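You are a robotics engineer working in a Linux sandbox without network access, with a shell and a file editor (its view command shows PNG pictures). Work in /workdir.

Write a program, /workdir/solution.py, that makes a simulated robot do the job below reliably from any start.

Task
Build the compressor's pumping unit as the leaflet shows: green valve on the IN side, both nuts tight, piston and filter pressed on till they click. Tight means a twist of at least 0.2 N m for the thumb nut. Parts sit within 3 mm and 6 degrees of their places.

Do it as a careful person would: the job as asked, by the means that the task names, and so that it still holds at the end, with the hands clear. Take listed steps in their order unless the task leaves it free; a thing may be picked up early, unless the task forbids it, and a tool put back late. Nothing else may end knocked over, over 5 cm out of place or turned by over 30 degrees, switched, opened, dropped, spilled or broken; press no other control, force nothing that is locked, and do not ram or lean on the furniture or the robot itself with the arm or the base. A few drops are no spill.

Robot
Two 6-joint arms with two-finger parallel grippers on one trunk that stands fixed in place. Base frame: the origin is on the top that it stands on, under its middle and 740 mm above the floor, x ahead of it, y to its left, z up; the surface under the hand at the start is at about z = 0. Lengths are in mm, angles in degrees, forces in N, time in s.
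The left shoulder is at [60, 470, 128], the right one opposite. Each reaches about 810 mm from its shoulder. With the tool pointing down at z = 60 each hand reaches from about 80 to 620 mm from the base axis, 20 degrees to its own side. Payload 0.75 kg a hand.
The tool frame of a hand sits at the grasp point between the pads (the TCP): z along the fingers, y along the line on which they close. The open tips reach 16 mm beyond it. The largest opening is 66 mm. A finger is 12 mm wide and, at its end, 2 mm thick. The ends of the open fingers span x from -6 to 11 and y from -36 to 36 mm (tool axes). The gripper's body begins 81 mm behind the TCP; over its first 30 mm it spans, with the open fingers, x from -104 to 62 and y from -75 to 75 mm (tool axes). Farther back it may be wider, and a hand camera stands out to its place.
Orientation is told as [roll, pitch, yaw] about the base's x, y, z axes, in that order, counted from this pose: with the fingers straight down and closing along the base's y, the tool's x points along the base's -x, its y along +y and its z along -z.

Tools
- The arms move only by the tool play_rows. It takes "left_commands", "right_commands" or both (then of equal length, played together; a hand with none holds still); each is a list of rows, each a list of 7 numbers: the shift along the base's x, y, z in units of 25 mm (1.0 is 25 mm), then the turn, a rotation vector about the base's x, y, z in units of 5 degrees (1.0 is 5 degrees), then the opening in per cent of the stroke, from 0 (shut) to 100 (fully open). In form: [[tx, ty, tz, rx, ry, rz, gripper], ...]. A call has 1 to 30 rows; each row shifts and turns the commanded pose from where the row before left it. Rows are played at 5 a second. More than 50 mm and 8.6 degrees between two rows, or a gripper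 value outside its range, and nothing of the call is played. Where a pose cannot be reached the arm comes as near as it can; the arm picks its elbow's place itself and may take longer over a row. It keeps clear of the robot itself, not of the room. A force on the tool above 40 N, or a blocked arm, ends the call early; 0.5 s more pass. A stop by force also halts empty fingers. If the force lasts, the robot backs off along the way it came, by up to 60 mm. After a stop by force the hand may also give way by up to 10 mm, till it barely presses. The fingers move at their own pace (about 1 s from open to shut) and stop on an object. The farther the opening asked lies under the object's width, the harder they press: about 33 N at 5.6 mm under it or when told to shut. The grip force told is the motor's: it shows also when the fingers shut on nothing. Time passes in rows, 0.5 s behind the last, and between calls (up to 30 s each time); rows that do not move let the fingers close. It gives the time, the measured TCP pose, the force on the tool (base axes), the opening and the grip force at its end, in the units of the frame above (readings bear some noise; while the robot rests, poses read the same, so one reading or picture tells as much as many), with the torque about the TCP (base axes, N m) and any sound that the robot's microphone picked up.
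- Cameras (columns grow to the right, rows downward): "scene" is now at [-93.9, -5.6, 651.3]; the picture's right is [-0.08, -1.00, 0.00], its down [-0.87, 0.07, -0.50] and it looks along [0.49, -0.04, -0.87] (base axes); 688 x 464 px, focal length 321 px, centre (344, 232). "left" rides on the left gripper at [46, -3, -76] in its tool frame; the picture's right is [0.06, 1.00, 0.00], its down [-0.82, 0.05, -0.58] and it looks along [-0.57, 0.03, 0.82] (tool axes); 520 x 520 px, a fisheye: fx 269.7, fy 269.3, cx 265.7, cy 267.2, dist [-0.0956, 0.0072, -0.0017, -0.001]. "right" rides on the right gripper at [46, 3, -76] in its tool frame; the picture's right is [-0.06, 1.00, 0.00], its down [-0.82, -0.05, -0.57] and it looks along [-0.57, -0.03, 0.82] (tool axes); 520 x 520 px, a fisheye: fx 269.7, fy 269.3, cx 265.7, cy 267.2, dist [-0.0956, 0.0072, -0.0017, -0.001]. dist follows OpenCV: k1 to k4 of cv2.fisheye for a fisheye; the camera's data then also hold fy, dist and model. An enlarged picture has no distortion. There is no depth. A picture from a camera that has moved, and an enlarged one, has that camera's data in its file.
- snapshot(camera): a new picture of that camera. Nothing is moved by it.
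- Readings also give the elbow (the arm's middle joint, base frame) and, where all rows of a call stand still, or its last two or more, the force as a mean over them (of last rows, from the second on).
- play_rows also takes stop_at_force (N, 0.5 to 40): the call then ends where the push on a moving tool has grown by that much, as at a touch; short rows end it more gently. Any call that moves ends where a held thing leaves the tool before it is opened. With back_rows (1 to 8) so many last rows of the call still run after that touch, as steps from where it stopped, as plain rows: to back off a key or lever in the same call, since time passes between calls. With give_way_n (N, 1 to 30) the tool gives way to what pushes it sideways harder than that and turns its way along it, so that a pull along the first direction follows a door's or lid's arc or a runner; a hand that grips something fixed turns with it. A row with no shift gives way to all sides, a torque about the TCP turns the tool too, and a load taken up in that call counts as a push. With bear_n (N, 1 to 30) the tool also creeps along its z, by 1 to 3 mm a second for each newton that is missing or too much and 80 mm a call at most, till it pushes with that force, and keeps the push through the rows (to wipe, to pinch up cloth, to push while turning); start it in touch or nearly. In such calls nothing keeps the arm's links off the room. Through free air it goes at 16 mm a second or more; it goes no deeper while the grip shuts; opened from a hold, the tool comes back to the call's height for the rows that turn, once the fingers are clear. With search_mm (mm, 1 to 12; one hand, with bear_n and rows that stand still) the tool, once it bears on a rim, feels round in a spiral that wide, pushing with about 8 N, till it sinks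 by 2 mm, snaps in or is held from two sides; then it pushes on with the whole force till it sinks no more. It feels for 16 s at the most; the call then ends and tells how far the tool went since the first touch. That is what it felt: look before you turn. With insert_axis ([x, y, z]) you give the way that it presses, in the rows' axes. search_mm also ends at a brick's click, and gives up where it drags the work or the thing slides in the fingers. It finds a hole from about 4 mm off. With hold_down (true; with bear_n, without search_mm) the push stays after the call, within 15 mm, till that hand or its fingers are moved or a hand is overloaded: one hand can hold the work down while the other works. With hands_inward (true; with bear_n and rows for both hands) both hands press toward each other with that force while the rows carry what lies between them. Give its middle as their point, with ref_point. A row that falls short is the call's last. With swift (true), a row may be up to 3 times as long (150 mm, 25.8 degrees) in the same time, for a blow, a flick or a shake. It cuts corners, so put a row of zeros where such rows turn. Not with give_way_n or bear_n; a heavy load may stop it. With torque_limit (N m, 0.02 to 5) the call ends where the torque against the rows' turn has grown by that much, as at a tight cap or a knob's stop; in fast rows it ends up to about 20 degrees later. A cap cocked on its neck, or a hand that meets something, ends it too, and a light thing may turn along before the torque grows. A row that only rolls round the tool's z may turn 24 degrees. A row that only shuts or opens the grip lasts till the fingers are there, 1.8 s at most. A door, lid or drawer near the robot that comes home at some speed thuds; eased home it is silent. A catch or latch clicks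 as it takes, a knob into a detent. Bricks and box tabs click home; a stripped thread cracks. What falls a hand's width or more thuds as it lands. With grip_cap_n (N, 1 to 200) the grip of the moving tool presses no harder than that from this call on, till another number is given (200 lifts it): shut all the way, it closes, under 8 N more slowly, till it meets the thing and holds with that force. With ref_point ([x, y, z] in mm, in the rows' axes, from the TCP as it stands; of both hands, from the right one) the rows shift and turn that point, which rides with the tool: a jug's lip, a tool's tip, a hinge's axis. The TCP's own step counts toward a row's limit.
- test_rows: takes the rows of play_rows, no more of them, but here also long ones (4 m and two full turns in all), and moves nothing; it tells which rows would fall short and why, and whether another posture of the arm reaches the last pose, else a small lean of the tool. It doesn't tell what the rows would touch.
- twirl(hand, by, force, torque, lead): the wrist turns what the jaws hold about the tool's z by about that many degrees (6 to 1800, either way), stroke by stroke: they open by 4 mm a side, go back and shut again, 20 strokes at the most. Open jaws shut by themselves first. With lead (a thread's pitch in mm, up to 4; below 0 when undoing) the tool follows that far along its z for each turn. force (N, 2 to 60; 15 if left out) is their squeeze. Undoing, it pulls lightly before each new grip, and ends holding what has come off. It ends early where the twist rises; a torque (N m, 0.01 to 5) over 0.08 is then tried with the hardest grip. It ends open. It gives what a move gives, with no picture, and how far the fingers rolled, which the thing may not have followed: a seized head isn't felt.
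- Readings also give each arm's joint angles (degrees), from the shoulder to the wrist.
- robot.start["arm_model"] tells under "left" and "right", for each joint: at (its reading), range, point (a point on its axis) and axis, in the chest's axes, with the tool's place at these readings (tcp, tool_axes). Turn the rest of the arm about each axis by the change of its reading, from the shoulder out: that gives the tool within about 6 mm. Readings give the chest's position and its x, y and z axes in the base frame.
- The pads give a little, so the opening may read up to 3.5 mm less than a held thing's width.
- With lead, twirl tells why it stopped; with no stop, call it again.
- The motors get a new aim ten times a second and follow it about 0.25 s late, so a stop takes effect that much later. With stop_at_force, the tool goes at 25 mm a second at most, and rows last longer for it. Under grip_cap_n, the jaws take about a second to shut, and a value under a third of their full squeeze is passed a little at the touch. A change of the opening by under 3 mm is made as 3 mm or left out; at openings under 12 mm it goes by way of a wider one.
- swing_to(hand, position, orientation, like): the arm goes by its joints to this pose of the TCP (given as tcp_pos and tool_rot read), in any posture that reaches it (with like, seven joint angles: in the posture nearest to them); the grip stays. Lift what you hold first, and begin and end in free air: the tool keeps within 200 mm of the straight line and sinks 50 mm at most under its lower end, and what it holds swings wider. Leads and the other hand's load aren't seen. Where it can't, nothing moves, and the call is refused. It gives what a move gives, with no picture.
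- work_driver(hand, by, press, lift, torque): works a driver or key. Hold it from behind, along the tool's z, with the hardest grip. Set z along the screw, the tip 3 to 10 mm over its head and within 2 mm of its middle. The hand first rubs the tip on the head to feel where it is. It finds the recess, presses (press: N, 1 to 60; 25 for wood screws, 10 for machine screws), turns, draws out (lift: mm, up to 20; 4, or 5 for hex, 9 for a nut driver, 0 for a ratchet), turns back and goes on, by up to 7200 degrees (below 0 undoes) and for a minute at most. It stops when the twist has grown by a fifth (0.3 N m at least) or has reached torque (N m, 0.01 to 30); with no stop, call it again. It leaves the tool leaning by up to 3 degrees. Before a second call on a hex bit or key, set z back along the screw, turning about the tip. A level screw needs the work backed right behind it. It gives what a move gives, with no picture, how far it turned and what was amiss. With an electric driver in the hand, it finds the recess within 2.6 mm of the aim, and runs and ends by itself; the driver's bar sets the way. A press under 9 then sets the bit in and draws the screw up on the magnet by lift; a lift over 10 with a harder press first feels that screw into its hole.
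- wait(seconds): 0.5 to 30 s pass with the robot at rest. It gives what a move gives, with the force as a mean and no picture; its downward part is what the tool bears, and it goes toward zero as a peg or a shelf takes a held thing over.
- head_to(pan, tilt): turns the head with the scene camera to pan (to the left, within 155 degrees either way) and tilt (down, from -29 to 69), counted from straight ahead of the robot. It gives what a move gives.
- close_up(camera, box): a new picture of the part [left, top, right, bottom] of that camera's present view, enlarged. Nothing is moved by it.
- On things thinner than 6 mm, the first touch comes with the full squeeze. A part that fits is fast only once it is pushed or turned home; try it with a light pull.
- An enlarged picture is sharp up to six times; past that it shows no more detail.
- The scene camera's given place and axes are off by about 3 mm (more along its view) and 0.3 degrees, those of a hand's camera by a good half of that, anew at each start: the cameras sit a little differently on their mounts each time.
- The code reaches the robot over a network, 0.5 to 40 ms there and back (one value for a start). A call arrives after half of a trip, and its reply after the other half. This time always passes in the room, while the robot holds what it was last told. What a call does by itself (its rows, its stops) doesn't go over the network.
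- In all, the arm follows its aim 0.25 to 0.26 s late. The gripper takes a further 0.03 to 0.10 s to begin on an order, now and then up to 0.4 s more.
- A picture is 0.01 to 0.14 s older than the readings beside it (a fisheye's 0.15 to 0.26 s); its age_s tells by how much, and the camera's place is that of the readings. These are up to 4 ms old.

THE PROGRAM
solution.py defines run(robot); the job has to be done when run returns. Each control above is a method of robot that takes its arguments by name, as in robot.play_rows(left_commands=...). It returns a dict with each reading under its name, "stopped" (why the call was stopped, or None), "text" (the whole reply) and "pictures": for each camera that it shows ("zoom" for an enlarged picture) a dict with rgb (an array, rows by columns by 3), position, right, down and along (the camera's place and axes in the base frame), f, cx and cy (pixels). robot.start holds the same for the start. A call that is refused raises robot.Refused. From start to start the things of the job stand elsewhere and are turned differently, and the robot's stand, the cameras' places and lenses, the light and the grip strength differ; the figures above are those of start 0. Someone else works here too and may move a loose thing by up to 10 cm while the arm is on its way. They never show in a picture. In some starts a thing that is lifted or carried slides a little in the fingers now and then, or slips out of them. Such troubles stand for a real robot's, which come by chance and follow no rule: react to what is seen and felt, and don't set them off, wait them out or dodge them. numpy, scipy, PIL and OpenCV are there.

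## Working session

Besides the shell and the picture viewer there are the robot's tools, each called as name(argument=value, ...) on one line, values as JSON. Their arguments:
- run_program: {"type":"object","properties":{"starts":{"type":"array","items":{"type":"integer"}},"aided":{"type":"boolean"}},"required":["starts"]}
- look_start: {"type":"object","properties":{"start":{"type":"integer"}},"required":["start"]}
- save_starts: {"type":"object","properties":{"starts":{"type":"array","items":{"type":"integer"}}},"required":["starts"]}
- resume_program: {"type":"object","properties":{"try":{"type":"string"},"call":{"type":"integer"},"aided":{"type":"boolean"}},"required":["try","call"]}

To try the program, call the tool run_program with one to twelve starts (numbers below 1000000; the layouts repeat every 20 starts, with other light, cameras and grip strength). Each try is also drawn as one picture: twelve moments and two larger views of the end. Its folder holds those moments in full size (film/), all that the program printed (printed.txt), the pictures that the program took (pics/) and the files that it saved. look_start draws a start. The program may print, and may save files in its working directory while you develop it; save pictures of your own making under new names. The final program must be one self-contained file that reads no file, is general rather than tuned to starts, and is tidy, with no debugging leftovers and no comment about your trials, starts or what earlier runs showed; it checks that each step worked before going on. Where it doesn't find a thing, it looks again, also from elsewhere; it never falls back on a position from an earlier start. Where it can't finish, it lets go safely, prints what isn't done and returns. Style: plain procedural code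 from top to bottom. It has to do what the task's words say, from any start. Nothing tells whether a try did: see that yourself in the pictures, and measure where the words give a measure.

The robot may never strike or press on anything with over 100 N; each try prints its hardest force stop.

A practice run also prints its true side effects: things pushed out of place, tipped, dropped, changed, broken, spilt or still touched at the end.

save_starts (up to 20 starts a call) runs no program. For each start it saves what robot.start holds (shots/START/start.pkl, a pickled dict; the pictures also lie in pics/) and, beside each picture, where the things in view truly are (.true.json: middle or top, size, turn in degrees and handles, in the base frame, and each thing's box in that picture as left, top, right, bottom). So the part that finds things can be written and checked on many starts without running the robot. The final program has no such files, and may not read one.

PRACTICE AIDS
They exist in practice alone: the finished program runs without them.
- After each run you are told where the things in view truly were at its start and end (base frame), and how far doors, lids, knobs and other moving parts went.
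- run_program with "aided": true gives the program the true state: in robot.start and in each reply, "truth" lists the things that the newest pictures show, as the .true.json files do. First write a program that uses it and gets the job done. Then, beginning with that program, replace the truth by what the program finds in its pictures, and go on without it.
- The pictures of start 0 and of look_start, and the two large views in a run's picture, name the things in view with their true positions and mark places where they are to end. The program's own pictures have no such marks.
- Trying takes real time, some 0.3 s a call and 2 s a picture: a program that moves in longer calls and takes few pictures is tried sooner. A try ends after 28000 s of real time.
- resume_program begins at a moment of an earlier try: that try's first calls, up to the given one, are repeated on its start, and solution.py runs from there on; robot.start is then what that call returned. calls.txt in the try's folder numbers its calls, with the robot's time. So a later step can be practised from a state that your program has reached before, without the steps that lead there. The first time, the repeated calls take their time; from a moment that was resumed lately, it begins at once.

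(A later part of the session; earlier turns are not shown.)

```bash
cd /workdir; wc -l dev/src/*.py; cat dev/build.sh; cat dev/harness.py
```

```text
   95 dev/src/10_geometry.py
  126 dev/src/20_arm.py
  229 dev/src/30_cameras.py
  124 dev/src/40_shapes.py
  104 dev/src/50_edges.py
   56 dev/src/55_calibrate.py
  182 dev/src/57_finding.py
  285 dev/src/60_planning.py
  430 dev/src/70_handling.py
  117 dev/src/80_job.py
 1748 total
#!/bin/bash
cd /workdir; cat dev/src/[1-8]*.py dev/harness.py ${1:+dev/$1} > solution.py; python3 -m py_compile solution.py
import pickle,os,time,traceback
np.set_printoptions(precision=1,suppress=True,linewidth=200)
_K=[0]; _W=[None]; _LOG=[]
def _out(text):
    if not _LOG: _LOG.append(open('log.txt','w'))
    _LOG[0].write(text); _LOG[0].flush()
def log(*a): _out(' '.join(str(x) for x in a).replace('np.float64','').replace('np.float32','')+'\n')
_print=print
def print(*a): _print(*a); log('##',*a)
def keep(view,edges,motion=np.eye(4)):
    im=np.ascontiguousarray((255*(view.rgb/255.)**.65).astype(np.uint8))
    if len(edges):
        for p in project(view,apply(motion,edges[:,:3])): cv2.circle(im,(int(p[0]*16),int(p[1]*16)),14,(255,0,255),-1,cv2.LINE_AA,4)
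    cv2.putText(im,str(_K[0]),(5,25),0,.9,(255,255,255),2)
    cv2.imwrite('fit%03d.jpg'%_K[0],im[...,::-1]); _out('[%d]'%_K[0]); _K[0]+=1
_call=call; _N=[0]
def call(w,name,**a):
    _N[0]+=1; _W[0]=w
    r=_call(w,name,**a)
    extra={k:v for k,v in r.items() if v and k not in _STD and 'joints allow' not in k and 'mean force' not in k} if name!='test_rows' else {}
    if extra: log("  >>",_N[0],name,"; ".join(str(v)[:110] if k in ("stopped","heard") else k[:40]+":"+str(v)[:110] for k,v in extra.items() if not k.startswith("stopped in")))
    return r
_STD={'text','clock','chest position','chest axes','head pan, tilt','pictures','arm_model','truth'}|{h+k for h in SIDE for k in ('_tcp_pos','_tool_rot','_ft_force','_ft_torque','_opening','_grip_force','_joint angles','_elbow',"_mean force","_mean torque")}
def checkpoint(w,tag):
    r=w.robot; w.robot=None; now=w.now; w.now={k:v for k,v in now.items() if k!='pictures'}
    for ss in w.sightings.values():
        for s in ss: s.view.rgb=None; s.view.__dict__.pop('smooth',None); s.view.__dict__.pop('level',None)
    for v in w.wide.values():
        if v.rgb is None: v.rgb=np.zeros((520,520,3),np.uint8)
    g=w.grain
    if tag!='cal': w.grain=None
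    pickle.dump((w,_N[0]),open('cp_%s.pkl'%tag,'wb')); w.robot=r; w.now=now; w.grain=g
    log('== checkpoint',tag,'call',_N[0],'t',now['clock'])
def restore(robot,path):
    w,n=pickle.load(open(path,'rb')); w.robot=robot; _N[0]=n; w.__dict__.setdefault('setbacks',[])
    if w.grain is None: w.grain=pickle.load(open(glob.glob('/workdir/runs/*_start%s/cp_cal.pkl'%path.split('_start')[1].split('/')[0])[-1],'rb'))[0].grain
    if 'left_tcp_pos' in robot.start: w.now=robot.start
    return w
import glob

def truth_of(w,part):
    return [(int(x['yaw']),x['foot_top_z'][0]) for x in w.now.get('truth',[]) if part.kind in x['name'] and norm(np.array(x['centre'])-part.pose[:3,3])<20] or ''
```

```bash
cd /workdir; cat dev/src/10_geometry.py dev/src/20_arm.py dev/src/30_cameras.py
```

```text
import re
from contextlib import suppress
from functools import cache
from types import SimpleNamespace

import cv2
import numpy as np
from scipy.ndimage import gaussian_filter1d
from scipy.optimize import least_squares
from scipy.spatial import ConvexHull
from scipy.spatial.transform import Rotation

# ---------------------------------------------------------------- poses and kinematics
# Lengths are in mm, angles in degrees; a pose is a 4 x 4 matrix.

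SIDE = {"left": 1.0, "right": -1.0}
DOWN = np.diag([-1.0, 1.0, -1.0])
UP = np.array([0.0, 0.0, 1.0])
ELBOW_OFFSET, LINK, WRIST_TO_TCP = 59.55, 300.0, 199.7
JOINT_1_END = 75.9
inv = np.linalg.inv
norm = np.linalg.norm


def rot(vector):
    return cv2.Rodrigues(np.radians(np.asarray(vector, float)))[0]


def rotvec(matrix):
    return np.degrees(Rotation.from_matrix(matrix).as_rotvec())


def pose(position=(0, 0, 0), matrix=np.eye(3)):
    T = np.eye(4)
    T[:3, :3], T[:3, 3] = matrix, position
    return T


def screw(six):
    """The pose of a shift and a rotation vector."""
    return pose(six[:3], rot(six[3:]))


def shifted(T, by):
    return pose(T[:3, 3] + by, T[:3, :3])


def apply(T, points):
    return np.asarray(points, float) @ T[:3, :3].T + T[:3, 3]


def unit(v):
    return v / (norm(v, axis=-1, keepdims=True) + 1e-12)


def angle_between(a, b):
    return np.degrees(np.arctan2(norm(np.cross(a, b)), np.dot(a, b)))


def shoulder(hand):
    return np.array([60.0, 470.0 * SIDE[hand], 128.0])


def forward(hand, q):
    """The tool's pose at six joint angles."""
    s = SIDE[hand]
    R = rot([0, 0, -s * q[0]]) @ rot([0, q[1], 0])
    p = shoulder(hand) + R @ [ELBOW_OFFSET, 0, LINK]
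    R = R @ rot([0, q[2], 0])
    p = p + R @ [0, 0, LINK]
    R = R @ rot([0, 0, -s * q[3]]) @ rot([0, q[4], 0]) @ rot([0, 0, -s * q[5]])
    return pose(p + R @ [0, 0, WRIST_TO_TCP], R)


def inverse(hand, T):
    """The elbow-up joint angles for a tool pose; out of reach, those of the stretched arm."""
    s = SIDE[hand]
    wrist = T[:3, 3] - WRIST_TO_TCP * T[:3, 2] - shoulder(hand)
    upper, d = np.hypot(ELBOW_OFFSET, LINK), norm(wrist)
    azimuth = np.degrees(np.arctan2(wrist[1], wrist[0]))
    slope = np.degrees(np.arctan2(np.hypot(*wrist[:2]), wrist[2]))
    a = np.degrees(np.arccos(min(1, (upper ** 2 + d * d - LINK ** 2) / (2 * upper * d))))
    b = np.degrees(np.arccos(min(1, (LINK ** 2 + d * d - upper ** 2) / (2 * LINK * d))))
    q2 = slope - a - np.degrees(np.arctan2(ELBOW_OFFSET, LINK))
    M = (rot([0, 0, azimuth]) @ rot([0, slope + b, 0])).T @ T[:3, :3]
    q4, q5, q6 = np.degrees([np.arctan2(M[1, 2], M[0, 2]), np.arccos(np.clip(M[2, 2], -1, 1)),
                             np.arctan2(M[2, 1], -M[2, 0])])
    return np.array([-s * azimuth, q2, slope + b - q2, -s * q4, q5, -s * q6])


def tool_pose(position, yaw, lean=0.0):
    """Fingers down, turned by yaw, their tips leaning away from the camera's side by lean."""
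    return pose(position, rot([0, 0, yaw]) @ rot([0, -lean, 0]) @ DOWN)


# ---------------------------------------------------------------- arms
# The readings come from the motors. w.error[hand] holds what makes them true: six joint
# offsets, the pose of the arm's foot, and the pose of the camera on its mount.

STROKE = 66.0


class Setback(Exception):
    """A step did not go as planned."""


def call(w, name, **arguments):
    """Calls the robot, keeps the newest readings and counts the clicks."""
    try:
        reply = getattr(w.robot, name)(**arguments)
    except w.robot.Refused as refusal:
        raise Setback(str(refusal)) from refusal
    if "left_tcp_pos" in reply:
        w.now = reply
    w.clicks += bool(re.search("snap|click", str(reply.get("heard"))))
    return reply


def read_pose(w, hand):
    turn = Rotation.from_euler("xyz", w.now[hand + "_tool_rot"], degrees=True).as_matrix()
    return pose(w.now[hand + "_tcp_pos"], turn @ DOWN)


def read_joints(w, hand):
    return np.delete(np.array(w.now[hand + "_joint angles"], float), 2)


def correction(hand, q, error):
    """What carries a pose that was read at the joint angles q into the true one."""
    return screw(error[6:12]) @ forward(hand, q + error[:6]) @ inv(forward(hand, q))


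def true_pose(w, hand):
    return correction(hand, read_joints(w, hand), w.error[hand]) @ read_pose(w, hand)


def joints_for(w, hand, T):
    """The joint readings at which the tool truly has the pose T."""
    return inverse(hand, inv(screw(w.error[hand][6:12])) @ T) - w.error[hand][:6]


def reading_for(w, hand, T):
    """The pose that is read where the tool truly has the pose T, or is as near to it as the first joint turns."""
    q = joints_for(w, hand, T)
    return forward(hand, [min(q[0], JOINT_1_END), *q[1:]])


def wrist_of(hand, T):
    return T[:3, 3] - WRIST_TO_TCP * T[:3, 2] - shoulder(hand)


def route(hand, start, goal, step=30.0, turn=7.5):
    """Poses from start to goal, the wrist on an arc round the shoulder, each within a step and a turn of the last."""
    qa, qb = inverse(hand, start), inverse(hand, goal)
    polar = np.array([[np.hypot(x, y), np.arctan2(y, x), T[2, 3]]
                      for T in (start, goal) for x, y, _ in [wrist_of(hand, T)]])

    def at(t):
        r, azimuth, z = polar[0] + t * (polar[1] - polar[0])
        R = forward(hand, qa + t * (qb - qa))[:3, :3]
        x, y, _ = shoulder(hand) + [r * np.cos(azimuth), r * np.sin(azimuth), 0] + WRIST_TO_TCP * R[:, 2]
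        return pose([x, y, z], R)

    probe = [at(t) for t in np.linspace(0, 1, 9)]
    rate = max(max(norm(B[:3, 3] - A[:3, 3]) / step, norm(rotvec(B[:3, :3] @ A[:3, :3].T)) / turn)
               for A, B in zip(probe, probe[1:]))
    rows = max(1, int(np.ceil(8 * rate - 0.01)))
    return [at(k / rows) for k in range(1, rows)] + [goal]


def rows_of(w, hand, path):
    """The rows that step from each pose of a path to the next."""
    return [[*map(float, np.r_[(B[:3, 3] - A[:3, 3]) / 25, rotvec(B[:3, :3] @ A[:3, :3].T) / 5]),
             100.0 * w.opening[hand] / STROKE] for A, B in zip(path, path[1:])]


def play(w, hand, rows, **options):
    """Plays any number of rows, halving those that are too long. Returns the last reply."""
    longest = 3 if options.get("swift") else 1
    halves = [int(max(norm(row[:3]) / 1.95, norm(row[3:6]) / 1.7) / longest) + 1 for row in rows]
    rows = [[value / n for value in row[:6]] + row[6:] for row, n in zip(rows, halves) for _ in range(n)]
    for first in range(0, len(rows), 30):
        reply = call(w, "play_rows", **{hand + "_commands": rows[first:first + 30]}, **options)
        if reply["stopped"]:
            break
    return reply


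def stand_still(w, hand, rows, **options):
    return play(w, hand, rows_of(w, hand, [np.eye(4)] * (rows + 1)), **options)


def friction_lag(hand, q):
    """How far each moving joint trails its command."""
    return np.array([0.15, 0.06 + norm(wrist_of(hand, forward(hand, q))[:2]) / 645, 0.42, 0.12, 0.22, 0.17])


def move(w, hand, *goals, step=30.0, rest=1, **options):
    """Moves the tool through true poses. Each joint's command leads by its lag, the way that it turns."""
    poses = [read_pose(w, hand)]
    for goal in goals:
        poses += route(hand, poses[-1], reading_for(w, hand, goal), step,
                       25.0 if options.get("swift") else 7.5)
    path, before = [], inverse(hand, poses[0])
    for T in poses:
        q = inverse(hand, T)
        w.turning[hand], before = np.clip(w.turning[hand] + (q - before) / 0.08, -1, 1), q
        path.append(forward(hand, q + w.turning[hand] * friction_lag(hand, q)) @ inv(forward(hand, q)) @ T)
    return play(w, hand, rows_of(w, hand, path + path[-1:] * rest), **options)


def nudge(w, hand, shift, **options):
    """Shifts the command, whatever the tool leans on."""
    return move(w, hand, shifted(true_pose(w, hand), shift), **options)


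def set_opening(w, hand, width, **options):
    w.opening[hand] = float(np.clip(width, 0, STROKE))
    return stand_still(w, hand, 1, **options)


# ---------------------------------------------------------------- cameras

MAP_CORNER, MAP_SIZE = np.array([-130, -620]), (740, 1240)


def view_of(w, camera, picture):
    """A picture with its camera's true pose."""
    u, _, v = np.linalg.svd(np.column_stack([picture[k] for k in ("right", "down", "along")]))
    given = pose(picture["position"], u @ v)
    view = SimpleNamespace(rgb=picture["rgb"], given=given, pose=given, dist=picture.get("dist"),
                           focal=np.array([picture["f"], picture.get("fy", picture["f"])]),
                           centre=np.array([picture["cx"], picture["cy"]]) - 0.5, hand=None)
    if camera in SIDE:
        view.hand, view.joints, view.opening = camera, read_joints(w, camera), w.now[camera + "_opening"]
        w.camera_on_tool.setdefault(camera, inv(read_pose(w, camera)) @ given)
        view.read_tool = given @ inv(w.camera_on_tool[camera])
        set_true_pose(w, view)
    else:
        view.pose = tweaked(given, w.error["scene"])
    return view


def set_true_pose(w, view):
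    error = w.error[view.hand]
    fix = correction(view.hand, view.joints, error)
    view.pose, view.tool = fix @ view.given @ screw(error[12:]), fix @ view.read_tool


def project(view, points):
    p = (np.asarray(points, float) - view.pose[:3, 3]) @ view.pose[:3, :3]
    if view.dist is None:
        return view.centre + view.focal * p[..., :2] / np.maximum(p[..., 2:], 1e-3)
    r = norm(p[..., :2], axis=-1, keepdims=True) + 1e-9
    theta = np.arctan2(r, p[..., 2:])
    bent = theta * np.polyval([*view.dist[::-1], 1], np.minimum(theta, 1.3) ** 2)
    return view.centre + view.focal * p[..., :2] * bent / r


def in_picture(view, pixels, margin=2):
    height, width = view.rgb.shape[:2]
    inside = np.all((pixels >= margin) & (pixels <= np.array([width, height]) - 1 - margin), axis=-1)
    if view.dist is not None:
        inside &= norm(pixels - view.centre, axis=-1) < 252 - margin
    return inside


def snapshot(w, camera):
    w.wide[camera] = view_of(w, camera, call(w, "snapshot", camera=camera)["pictures"][camera])
    return w.wide[camera]


def wide_view(w, camera):
    """The camera's whole view as it stands now, without a new picture."""
    view = SimpleNamespace(**vars(w.wide[camera]))
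    if camera in SIDE:
        view.pose = true_pose(w, camera) @ w.camera_on_tool[camera] @ screw(w.error[camera][12:])
    return view


def close_up(w, camera, points, margin=0.0):
    """An enlarged picture that takes in these points and a margin of pixels round them."""
    view = wide_view(w, camera)
    pixels, size = project(view, points), np.array(view.rgb.shape[1::-1])
    if camera in SIDE:
        offset = pixels - view.centre
        pixels = view.centre + unit(offset) * np.minimum(norm(offset, axis=1, keepdims=True), 200)
    low = np.clip(pixels.min(0) - margin, 0, size - 20)
    high = np.clip(pixels.max(0) + margin, low + 20, size)
    reply = call(w, "close_up", camera=camera, box=[int(v) for v in (*low, *high)])
    return view_of(w, camera, reply["pictures"]["zoom"])


def flatten(views):
    """Lays pictures from one place onto the bench, all as bright as the first; a pixel is a mm, rows run along x."""
    x, y = np.meshgrid(*(MAP_CORNER[k] + np.arange(MAP_SIZE[k]) for k in (0, 1)), indexing="ij")
    grid = np.dstack([x, y, 0 * x])
    rgb, seen = np.zeros((*MAP_SIZE, 3), np.float32), np.zeros(MAP_SIZE, bool)
    for view in views:
        pixels = project(view, grid).astype(np.float32)
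        inside, image = in_picture(view, pixels), cv2.remap(view.rgb, pixels, None, cv2.INTER_LINEAR)
        gain = np.median((rgb[inside & seen] + 1) / (image[inside & seen] + 1.0), axis=0) if seen.any() else 1
        rgb[inside] = gain * image[inside]
        seen |= inside
    eye = views[0].pose[:3, 3]
    if views[0].hand:
        seen &= np.hypot(x - eye[0], y - eye[1]) < 1.3 * eye[2]
    return SimpleNamespace(rgb=rgb, seen=seen, eye=eye)


def bench_tiles(w):
    """The head camera's whole view and enlarged tiles that cover the bench."""
    view = snapshot(w, "scene")
    outline = project(view, [[x, y, 0] for x in (-90, 570) for y in (-540, 540)])
    size = np.array(view.rgb.shape[1::-1])
    low, high = np.maximum(outline.min(0), 0), np.minimum(outline.max(0), size)
    tile = (high - low) / [3, 2]
    tiles = [view]
    for cell in np.ndindex(3, 2):
        box = [*np.maximum(low + tile * cell - 3, 0), *np.minimum(low + tile * cell + tile + 3, size)]
        reply = call(w, "close_up", camera="scene", box=[int(v) for v in box])
        tiles.append(view_of(w, "scene", reply["pictures"]["zoom"]))
    return tiles


# ---------------------------------------------------------------- calibration on the wood's grain

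ERROR_SPREAD = np.array([2, 0.7, 0.7, 3, 2, 3] + [4, 4, 4, 0.4, 0.4, 0.5] + [1.5, 1.5, 3, 0.2, 0.2, 0.2])


def blur(image, sigma):
    return cv2.GaussianBlur(image, (0, 0), sigma)


def tones(rgb):
    """Log brightness, redness against blue, and greenness against both."""
    r, g, b = np.moveaxis(np.log(rgb.astype(np.float32) + 4), -1, 0)
    return np.dstack([(r + g + b) / 3, r - b, g - (r + b) / 2])


def wood_tone(tone, seen):
    light = seen & (tone[..., 0] > np.median(tone[seen, 0]) - 0.5)
    return np.median(tone[light], axis=0)


def grain(flat):
    """The fine pattern of the bare wood in a flattened picture, and where that wood is."""
    tone = tones(flat.rgb)
    off = blur(tone, 1.5) - wood_tone(tone, flat.seen)
    wood = flat.seen & (off[..., 0] > -0.8) & (abs(off[..., 1]) < 0.2) & (abs(off[..., 2]) < 0.08)
    wood = cv2.erode(wood.astype(np.uint8), np.ones((7, 7))).astype(np.float32)
    fine, coarse = (blur(tone[..., 0] * wood, s) / (blur(wood, s) + 1e-3) for s in (1.5, 6))
    return np.clip(fine - coarse, -0.08, 0.08) * wood, wood


def grain_matches(w, view, reach):
    """Pairs of bench points: where a patch seems to lie in the view, and where it lies on the map."""
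    (pattern, wood), (known, known_wood) = grain(flatten([view])), w.grain
    half, pairs = 28, []
    for i in range(half + reach, MAP_SIZE[0] - half - reach, 20):
        for j in range(half + reach, MAP_SIZE[1] - half - reach, 20):
            patch = np.s_[i - half:i + half + 1, j - half:j + half + 1]
            if wood[patch].mean() < 0.6 or known_wood[patch].mean() < 0.6:
                continue
            area = known[i - half - reach:i + half + reach + 1, j - half - reach:j + half + reach + 1]
            score = cv2.matchTemplate(area, pattern[patch], cv2.TM_CCOEFF_NORMED)
            a, b = np.unravel_index(score.argmax(), score.shape)
            if score[a, b] > 0.4 and 0 < min(a, b) and max(a, b) < 2 * reach:
                shift = [a + peak_offset(*score[a - 1:a + 2, b]), b + peak_offset(*score[a, b - 1:b + 2])]
                pairs.append([[i, j], np.add([i, j], shift) - reach])
    return np.array(pairs, float).reshape(-1, 2, 2) + MAP_CORNER


def peak_offset(before, at, after):
    return 0.5 * (before - after) / np.minimum(before - 2 * at + after, -1e-9)


def bench_points(eye, points, tweak):
    """Where the rays from an eye to points on the bench land after a tweak of its pose."""
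    rays, origin = (points - eye) @ rot(tweak[3:]).T, eye + tweak[:3]
    return (origin - rays * origin[2] / rays[:, 2:])[:, :2]


def tweaked(T, tweak):
    return pose(T[:3, 3] + tweak[:3], rot(tweak[3:]) @ T[:3, :3])


def locate_camera(w, view, reaches):
    """A sighting: a hand camera's pose by the grain, and how it hangs on the head camera's. Or None."""
    moved = SimpleNamespace(**vars(view))
    for reach in reaches:
        pairs = grain_matches(w, moved, reach)
        if len(pairs) < 15:
            return None
        eye, points = moved.pose[:3, 3], np.column_stack([pairs[:, 0], np.zeros(len(pairs))])

        def misses(tweak):
            return ((bench_points(eye, points, tweak) - pairs[:, 1]) * [1, 0.5]).ravel()

        fit = least_squares(misses, np.zeros(6), loss="soft_l1")
        fit = least_squares(misses, fit.x, loss="cauchy", f_scale=1.0 if reach > 10 else 0.3)
        moved.pose = tweaked(moved.pose, fit.x)
    if np.median(abs(fit.fun)) > 0.4:
        return None
    own, head = (np.column_stack([(bench_points(e, points, 0.01 * k) - points[:, :2]).ravel() for k in np.eye(6)])
                 for e in (eye, w.wide["scene"].pose[:3, 3]))
    return SimpleNamespace(view=view, found=moved.pose, by_head=np.linalg.lstsq(own, head)[0])


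def error_misses(w, hand, error, head_tweak=np.zeros(6), newest=1.0):
    """How badly a set of errors explains an arm's sightings, in standard deviations."""
    out = [error / ERROR_SPREAD]
    for sighting in w.sightings[hand]:
        T = correction(hand, sighting.view.joints, error) @ sighting.view.given @ screw(error[12:])
        miss = np.r_[T[:3, 3] - sighting.found[:3, 3], rotvec(T[:3, :3] @ sighting.found[:3, :3].T)]
        weight = newest if sighting is w.sightings[hand][-1] else 1.0
        out.append(weight * (miss - sighting.by_head @ head_tweak) / np.repeat([0.35, 0.08], 3))
    if hand in w.mount:
        out.append((error[12:15] - w.mount[hand]) / 0.02)
    return np.concatenate(out)


def sight(w, hand):
    """Takes a wide picture, improves the arm's calibration by it, and returns it."""
    view = snapshot(w, hand)
    sighting = locate_camera(w, view, (36, 6, 3) if len(w.sightings[hand]) < 4 else (8, 3))
    if sighting:
        w.sightings[hand].append(sighting)
        w.error[hand] = least_squares(lambda error: error_misses(w, hand, error, newest=2.0), w.error[hand],
                                      loss="soft_l1", f_scale=3, max_nfev=8).x
        set_true_pose(w, view)
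    return view


def fit_head_camera(w, tiles):
    """Fits the head camera's own error together with both arms', and redraws the map."""
    def misses(x):
        return np.r_[error_misses(w, "left", x[:18], x[36:]), error_misses(w, "right", x[18:36], x[36:]),
                     x[36:] / np.repeat([3.0, 0.3], 3)]

    x = least_squares(misses, np.r_[w.error["left"], w.error["right"], np.zeros(6)], loss="soft_l1",
                      f_scale=3, max_nfev=10).x
    w.error.update(left=x[:18], right=x[18:36], scene=x[36:])
    for sighting in w.sightings["left"] + w.sightings["right"]:
        sighting.found = tweaked(sighting.found, sighting.by_head @ x[36:])
    for tile in tiles:
        tile.pose = tweaked(tile.given, x[36:])
    w.grain = grain(flatten(tiles))
```

```bash
cd /workdir; cat dev/src/60_planning.py
```

```text
# ---------------------------------------------------------------- planning
# The room is a map of heights. A part is a namespace of kind, pose and place ("bench", "hand", "pump").

PAD = np.array([2.5, 0.0, 11.0])
MARGINS = {1.5: np.inf, 3.0: 4.0, 5.0: 2.0, 8.0: 0.9, 11.0: 0.4}
HOVER, RELEASE, PUMP_SHIFT, IMPOSSIBLE = 45.0, 10.0, 42.0, 1000.0
KNOBS = {"head": (32, 12.0), "crankcase": (81, 10.0)}


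def room(w, without=None):
    """The heights of all that stands on the bench, grown by each of the margins."""
    lumps = robot_lumps() + w.easel
    for part in w.parts:
        if part is not without and part.place != "hand":
            lumps += lumps_at(part.kind, part.pose)
    heights = np.full(MAP_SIZE, -100, np.float32)
    for lump in sorted(lumps, key=lambda lump: lump[:, 2].max()):
        outline = cv2.convexHull(np.rint(lump[:, 1::-1] - MAP_CORNER[::-1]).astype(np.int32))
        cv2.fillConvexPoly(heights, outline, float(lump[:, 2].max()))
    heights[w.clutter] = np.maximum(heights[w.clutter], 90)
    return {margin: np.maximum(cv2.dilate(heights, disc(margin)) + 1.3 + margin / 8, 0) for margin in MARGINS}


def skin(lump, step=7.0):
    """Points all over a lump with a box's eight corners."""
    corners = lump.reshape(2, 2, 2, 3)
    counts = [int(norm(np.diff(corners, axis=k), axis=-1).max() / step) + 2 for k in range(3)]
    weights = [np.linspace([1, 0], [0, 1], n) for n in counts]
    outside = np.ones(counts, bool)
    outside[1:-1, 1:-1, 1:-1] = False
    return np.einsum("ai,bj,ck,ijkn->abcn", *weights, corners)[outside]


@cache
def hand_points(opening):
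    return np.vstack([skin(lump, 5.0) for lump in finger_lumps(opening)] + [skin(lump, 9.0) for lump in PALM])


def clash(heights, points):
    """How far the deepest of the points lies under the heights."""
    cells = np.clip(np.rint(points[:, :2] - MAP_CORNER).astype(int), 0, np.subtract(MAP_SIZE, 1))
    return (heights[cells[:, 0], cells[:, 1]] - points[:, 2]).max()


def strain(w, hand, T):
    """A cost that grows as the joints near their ends, and is infinite past them."""
    q = joints_for(w, hand, T)
    slack = np.array([(JOINT_1_END - 0.7 - q[0]) / 3, (q[2] - 30) / 22, (170 - q[2]) / 10, (110 - abs(q[3])) / 40,
                      (124 - q[4]) / 6, (q[4] - 15) / 15, (171 - abs(q[5])) / 30])
    return np.inf if slack.min() < 0 else np.sum(np.maximum(1 - slack, 0) ** 2) + (q[5] / 300) ** 2


def awkwardness(w, hand, T, rise, opening, heights):
    """The cost of bringing the open hand straight down to a pose. Poses that have met a setback cost more."""
    cost = strain(w, hand, T)
    cost = cost if cost == np.inf else max(cost, strain(w, hand, shifted(T, rise * UP)))
    if cost < np.inf:
        points = apply(T, hand_points(opening))
        cost += next((fine for margin, fine in MARGINS.items() if clash(heights[margin], points) > 0), 0.0)
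        cost += sum(1.5 for P in w.setbacks if norm((P - T)[:2, 3]) < 25 and norm((P - T)[:3, :3]) < 0.5)
    return cost


def alike(kind, T):
    """The poses in which a part looks as in this one, with its y axis level."""
    step = 15 if SHAPES[kind].round and abs(T[2, 2]) > 0.9 else 180
    return [T @ screw([0, 0, 0, 0, 0, angle]) for angle in range(0, 360, step)]


def lean_of(T):
    return np.degrees(np.arctan2(-T[2, 0], -T[2, 2]))


def handles(kind, T):
    """Where a part can be pinched: the point in its frame, the width there, the hand's twist and roll, and a cost.

    The first is the one for mounting it; the others only serve to get it out of an awkward place."""
    form, stands = SHAPES[kind], abs(T[2, 2]) > 0.9
    if not form.round:
        ways = [((along, 0, form.grip), form.width, twist, 0, (along / 15) ** 2 + abs(twist) / 4)
                for along in (0, -15, 15, -30, 30) for twist in (0, -8, 8, -16, 16) if form.width < STROKE]
    elif stands:
        ways = [((0, 0, form.grip), form.width, twist, 0, abs(twist) / 5) for twist in (0, -5, 5)]
    else:
        ways = [((0, 0, form.height * (0.5 + along)), form.width, twist, roll, 6 * abs(along) + abs(twist) / 6 + abs(roll) / 12)
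                for along in (0, -0.3, 0.3) for twist in (0, -20, 20) for roll in (0, -15, 15, -30, 30)]
        ways += [((0, 0, form.height / 2), form.height, 90 + twist, 0, 1 + abs(twist) / 6) for twist in (0, -12, 12)]
    if kind in KNOBS:
        ways += [((0, 0, KNOBS[kind][0]), KNOBS[kind][1], twist, 0, 1.5) for twist in range(0, 180, 10)]
    return ways


def grasps(kind, T, rough=True):
    """Ways to take a part, each with the tool's pose, the part's pose in the tool, the opening and a cost."""
    for frame in alike(kind, T):
        heading = np.degrees(np.arctan2(-frame[0, 1], frame[1, 1]))
        for k, (point, width, twist, roll, cost) in enumerate(handles(kind, T)[:None if rough else 1]):
            for lean in (*range(-55, 60, 5), 58, 61):
                R = rot([0, 0, heading + twist]) @ rot([roll, 0, 0]) @ rot([0, -lean, 0]) @ DOWN
                tool = pose(apply(frame, point), R) @ pose(-PAD)
                for play_room in (18, 10)[:1 + (rough and width < 45)]:
                    opening = min(STROKE, width + play_room)
                    tips = np.vstack([finger_corners(FINGER[0], opening, side) for side in (-1, 1)])
                    raised = shifted(tool, max(0.0, 2.8 - apply(tool, tips)[:, 2].min()) * UP)
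                    if raised[2, 3] - tool[2, 3] < 7:
                        yield SimpleNamespace(tool=raised, held=inv(raised) @ frame, opening=opening, width=width,
                                              clean=k == 0, cost=cost + (lean / 35) ** 2 + (18 - play_room) / 5)


def picks_of(w, part, heights):
    """The grasps that a hand can reach, cheapest first."""
    picks = [SimpleNamespace(**{**vars(grasp), "hand": hand, "cost": grasp.cost + cost})
             for grasp in grasps(part.kind, part.pose) for hand in SIDE
             for cost in [awkwardness(w, hand, grasp.tool, HOVER, grasp.opening, heights)] if cost < np.inf]
    return sorted(picks, key=lambda pick: pick.cost)


def fingers_clear(kind, held, opening):
    """Whether the open hand keeps off the part itself."""
    points = apply(inv(held), hand_points(opening))
    return all((points @ planes[:, :3].T + planes[:, 3]).max(1).min() > 1.2 for planes in SHAPES[kind].solids)


def best_release(w, hand, grasp, goals, rise, heights, screwed=False):
    """The cheapest goal for a part that is held so: cost, goal, and how far the hand can turn clockwise from it."""
    opening = min(STROKE, grasp.width + RELEASE)
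    costs = np.array([awkwardness(w, hand, goal @ inv(grasp.held), rise, opening, heights) for goal in goals])
    sweeps = np.zeros(len(goals))
    if screwed:
        means = np.cumsum([np.roll(costs, k) for k in range(21)], axis=0)[4:].T / np.arange(5, 22)
        totals = means + 450 / np.arange(60, 301, 15)
        costs, sweeps = totals.min(1), 60 + 15 * totals.argmin(1)
    best = int(np.argmin(costs))
    return costs[best], goals[best], sweeps[best]


def best_mounting(w, kind, hand, grasp, seat, heights):
    """The like for its seat on the pump, where the hand should lean as little as it can."""
    lean = abs(lean_of(seat @ inv(grasp.held)))
    if lean > 31 or not grasp.clean:
        return np.inf, None, 0
    cost, goal, sweep = best_release(w, hand, grasp, alike(kind, seat), STUD_TOP + 20 - seat[2, 3], heights,
                                     kind == "nut")
    return cost + (lean / (15 if kind in ("piston", "nut", "filter") else 22)) ** 2, goal, sweep


def mounting_costs(w, kind, seat, heights):
    """What it costs each hand to mount a part that stands free."""
    ways = [grasp for grasp in grasps(kind, resting(kind, 0, 0, 0), rough=False) if grasp.tool[1, 1] > 0.999]
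    return {hand: min(best_mounting(w, kind, hand, grasp, seat, heights)[0] + grasp.cost for grasp in ways)
            for hand in SIDE}


def lifted(hand, T, z):
    """The pose at another height, drawn in and leaning less as far as the arm needs."""
    for _ in range(5):
        T = pose([*T[:2, 3], z], T[:3, :3])
        wrist = wrist_of(hand, T)
        excess = np.hypot(*wrist[:2]) - np.sqrt(592.0 ** 2 - wrist[2] ** 2)
        q = inverse(hand, shifted(T, -max(excess, 0.0) * unit(wrist * [1, 1, 0])))
        T = forward(hand, [*q[:4], min(q[4], 122), q[5]])
    return T


def robot_allows(w, hand, T):
    """Asks the robot whether the arm keeps clear of its own body on the way down to a pose."""
    make_way_for(w, hand)
    start, goal = read_pose(w, hand), reading_for(w, hand, T)
    high = [lifted(hand, P, 200) for P in (start, goal)]
    rows = rows_of(w, hand, [start, high[0], *route(hand, *high)[2::4], high[1], shifted(goal, HOVER * UP), goal])
    short = call(w, "test_rows", **{hand + "_commands": rows}).get(hand + " hand would fall short", "")
    return str(len(rows)) not in re.findall(r"\d+", short.split("(")[0])


def resting_places(w, part, mounting, heights):
    """Clear places for a part on the bench, cheapest first: the cost of going on from there, and its poses."""
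    kind, places = part.kind, []
    clearance = cv2.distanceTransform((heights[1.5] == 0).astype(np.uint8), cv2.DIST_L2, 3)
    for x, y in np.mgrid[170:421:36, -360:361:36].reshape(2, -1).T:
        free = clearance[x - MAP_CORNER[0], y - MAP_CORNER[1]] - SHAPES[kind].length / 2
        cost = min(mounting[hand] + strain(w, hand, tool_pose([x, y, 90], -60 * SIDE[hand])) for hand in SIDE)
        cost += 2.5 + (40 / max(free, 1)) ** 2 + norm([x, y] - part.pose[:2, 3]) / 300
        if free > 22 and cost < np.inf:
            places.append((cost, [resting(kind, x, y, heading) for heading in range(0, 360, 15)]))
    places.sort(key=lambda place: place[0])
    if part.pose[2, 2] < 0.9:
        for cost, upright in places[:40:4]:
            for heading in range(0, 360, 30):
                lying = resting(kind, *upright[0][:2, 3], heading, 90)
                places.append((cost + 8 + raising_cost(w, kind, lying, heading, heights), [lying]))
    return sorted((place for place in places if place[0] < np.inf), key=lambda place: place[0])


def raising_cost(w, kind, lying, heading, heights):
    """The cost of standing a lying part up where it lies."""
    upright, costs = resting(kind, *middle_of(kind, lying)[:2], heading), [np.inf]
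    for grasp in grasps(kind, lying, rough=False):
        for goal in (upright, upright @ screw([0, 0, 0, 0, 0, 180])) if abs(abs(lean_of(grasp.tool)) - 45) < 1 else ():
            after = goal @ inv(grasp.held)
            if abs(lean_of(after)) < 56 and grasp.tool[:3, 1] @ after[:3, 1] > 0.9:
                costs += [sum(awkwardness(w, hand, T, HOVER, grasp.opening, heights) for T in (grasp.tool, after))
                          for hand in SIDE]
    return min(costs)


def best_resting(w, hand, grasp, places, heights, bound=np.inf):
    """The cheapest of the places on the bench for a part that is held so, and the part's pose there."""
    best = bound, None
    for place_cost, goals in places:
        tool = goals[0] @ inv(grasp.held)
        place_cost += (lean_of(tool) / 50) ** 2
        if abs(lean_of(tool)) < 62 and abs(tool[2, 1]) < 0.55 and place_cost < best[0]:
            cost, goal, _ = best_release(w, hand, grasp, goals, HOVER, heights)
            best = min(best, (place_cost + cost, goal), key=lambda way: way[0])
    return best


def plan_move(w, part, seat, mount=True):
    """The best next move for a part: onto its seat, or to a better place on the bench. None if there is none."""
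    kind, heights = part.kind, room(w, part)
    mounting = mounting_costs(w, kind, seat, heights)
    places, picks, onwards = resting_places(w, part, mounting, heights), picks_of(w, part, heights), {}
    places = [place for place in places if mount or norm((place[1][0] - seat)[:2, 3]) > 190]

    def onward(pick):
        if not fingers_clear(kind, pick.held, pick.opening):
            return np.inf, None, 0, False
        cost, goal, sweep = best_mounting(w, kind, pick.hand, pick, seat, heights) if mount else (np.inf, None, 0)
        other_cost, place = best_resting(w, pick.hand, pick, places, heights, cost)
        return (cost, goal, sweep, True) if place is None else (other_cost, place, 0, False)

    for _ in range(40):
        best, best_total = None, np.inf
        for pick in picks:
            if pick.cost + min(mounting.values()) - 1 + (not pick.clean) * 3.5 < best_total:
                key = (pick.hand, pick.opening, *np.round(pick.held[:3], 2).ravel())
                onwards[key] = onwards.get(key) or onward(pick)
                cost, pick.goal, pick.sweep, pick.final = onwards[key]
                pick.total = pick.cost + cost
                if pick.total < best_total:
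                    best, best_total = pick, pick.total
        if best is None or robot_allows(w, best.hand, best.tool):
            return best
        picks = [pick for pick in picks if pick.hand != best.hand or norm((pick.tool - best.tool)[:3, 2]) > 0.05]
    return None


def in_the_way(w, shift):
    """The loose parts that the crankcase would come too near if it were shifted so."""
    frame = inv(shifted(w.crankcase.pose, shift) @ pose([0, 10, 0]))
    return [part for part in w.parts if part.place == "bench"
            and (abs(apply(frame, np.vstack(lumps_at(part.kind, part.pose)))[:, :2]) < [80, 67]).all(1).any()]


def hindrance(w, shift):
    """The cost of the whole job with the pump shifted so. A step that no hand can do costs IMPOSSIBLE."""
    mock, cleared, total = SimpleNamespace(**vars(w)), in_the_way(w, shift) if shift.any() else [], 0.0
    mock.parts = [SimpleNamespace(kind=part.kind, place=part.place, pose=shifted(part.pose, shift * (part.place == "pump")))
                  for part in others(w, *cleared)]
    for step in w.steps:
        seat, fetching = shifted(seat_of(w, step), shift), 12.0
        loose = [(min([pick.cost for pick in picks_of(w, part, room(mock, part))], default=IMPOSSIBLE), part)
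                 for part in mock.parts if part.kind == step.kind and part.place == "bench"]
        if loose:
            fetching, part = min(loose, key=lambda way: way[0])
            mock.parts = others(mock, part)
        total += fetching + min(*mounting_costs(w, step.kind, seat, room(mock)).values(), IMPOSSIBLE)
        mock.parts.append(SimpleNamespace(kind=step.kind, place="pump", pose=seat))
    return total


def plan_shift(w):
    """A small shift of the pump that makes the job possible where it is not: the grasp on its rod and the shift."""
    best, least = None, hindrance(w, np.zeros(3))
    picks = picks_of(w, w.crankcase, room(w)) if least >= IMPOSSIBLE else []
    for angle in range(-90, 270, 30) if picks else []:
        shift = (w.pump_home + rot([0, 0, angle]) @ [PUMP_SHIFT, 0, 0] - w.crankcase.pose[:3, 3]) * [1, 1, 0]
        pick = next((pick for pick in picks if strain(w, pick.hand, shifted(pick.tool, shift)) < np.inf), None)
        total = hindrance(w, shift) + IMPOSSIBLE / 2 if pick else np.inf
        log('  shift', shift, round(total, 1), [p.kind for p in in_the_way(w, shift)])  #D
        if total < least:
            best, least = (pick, shift), total
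    return best
```

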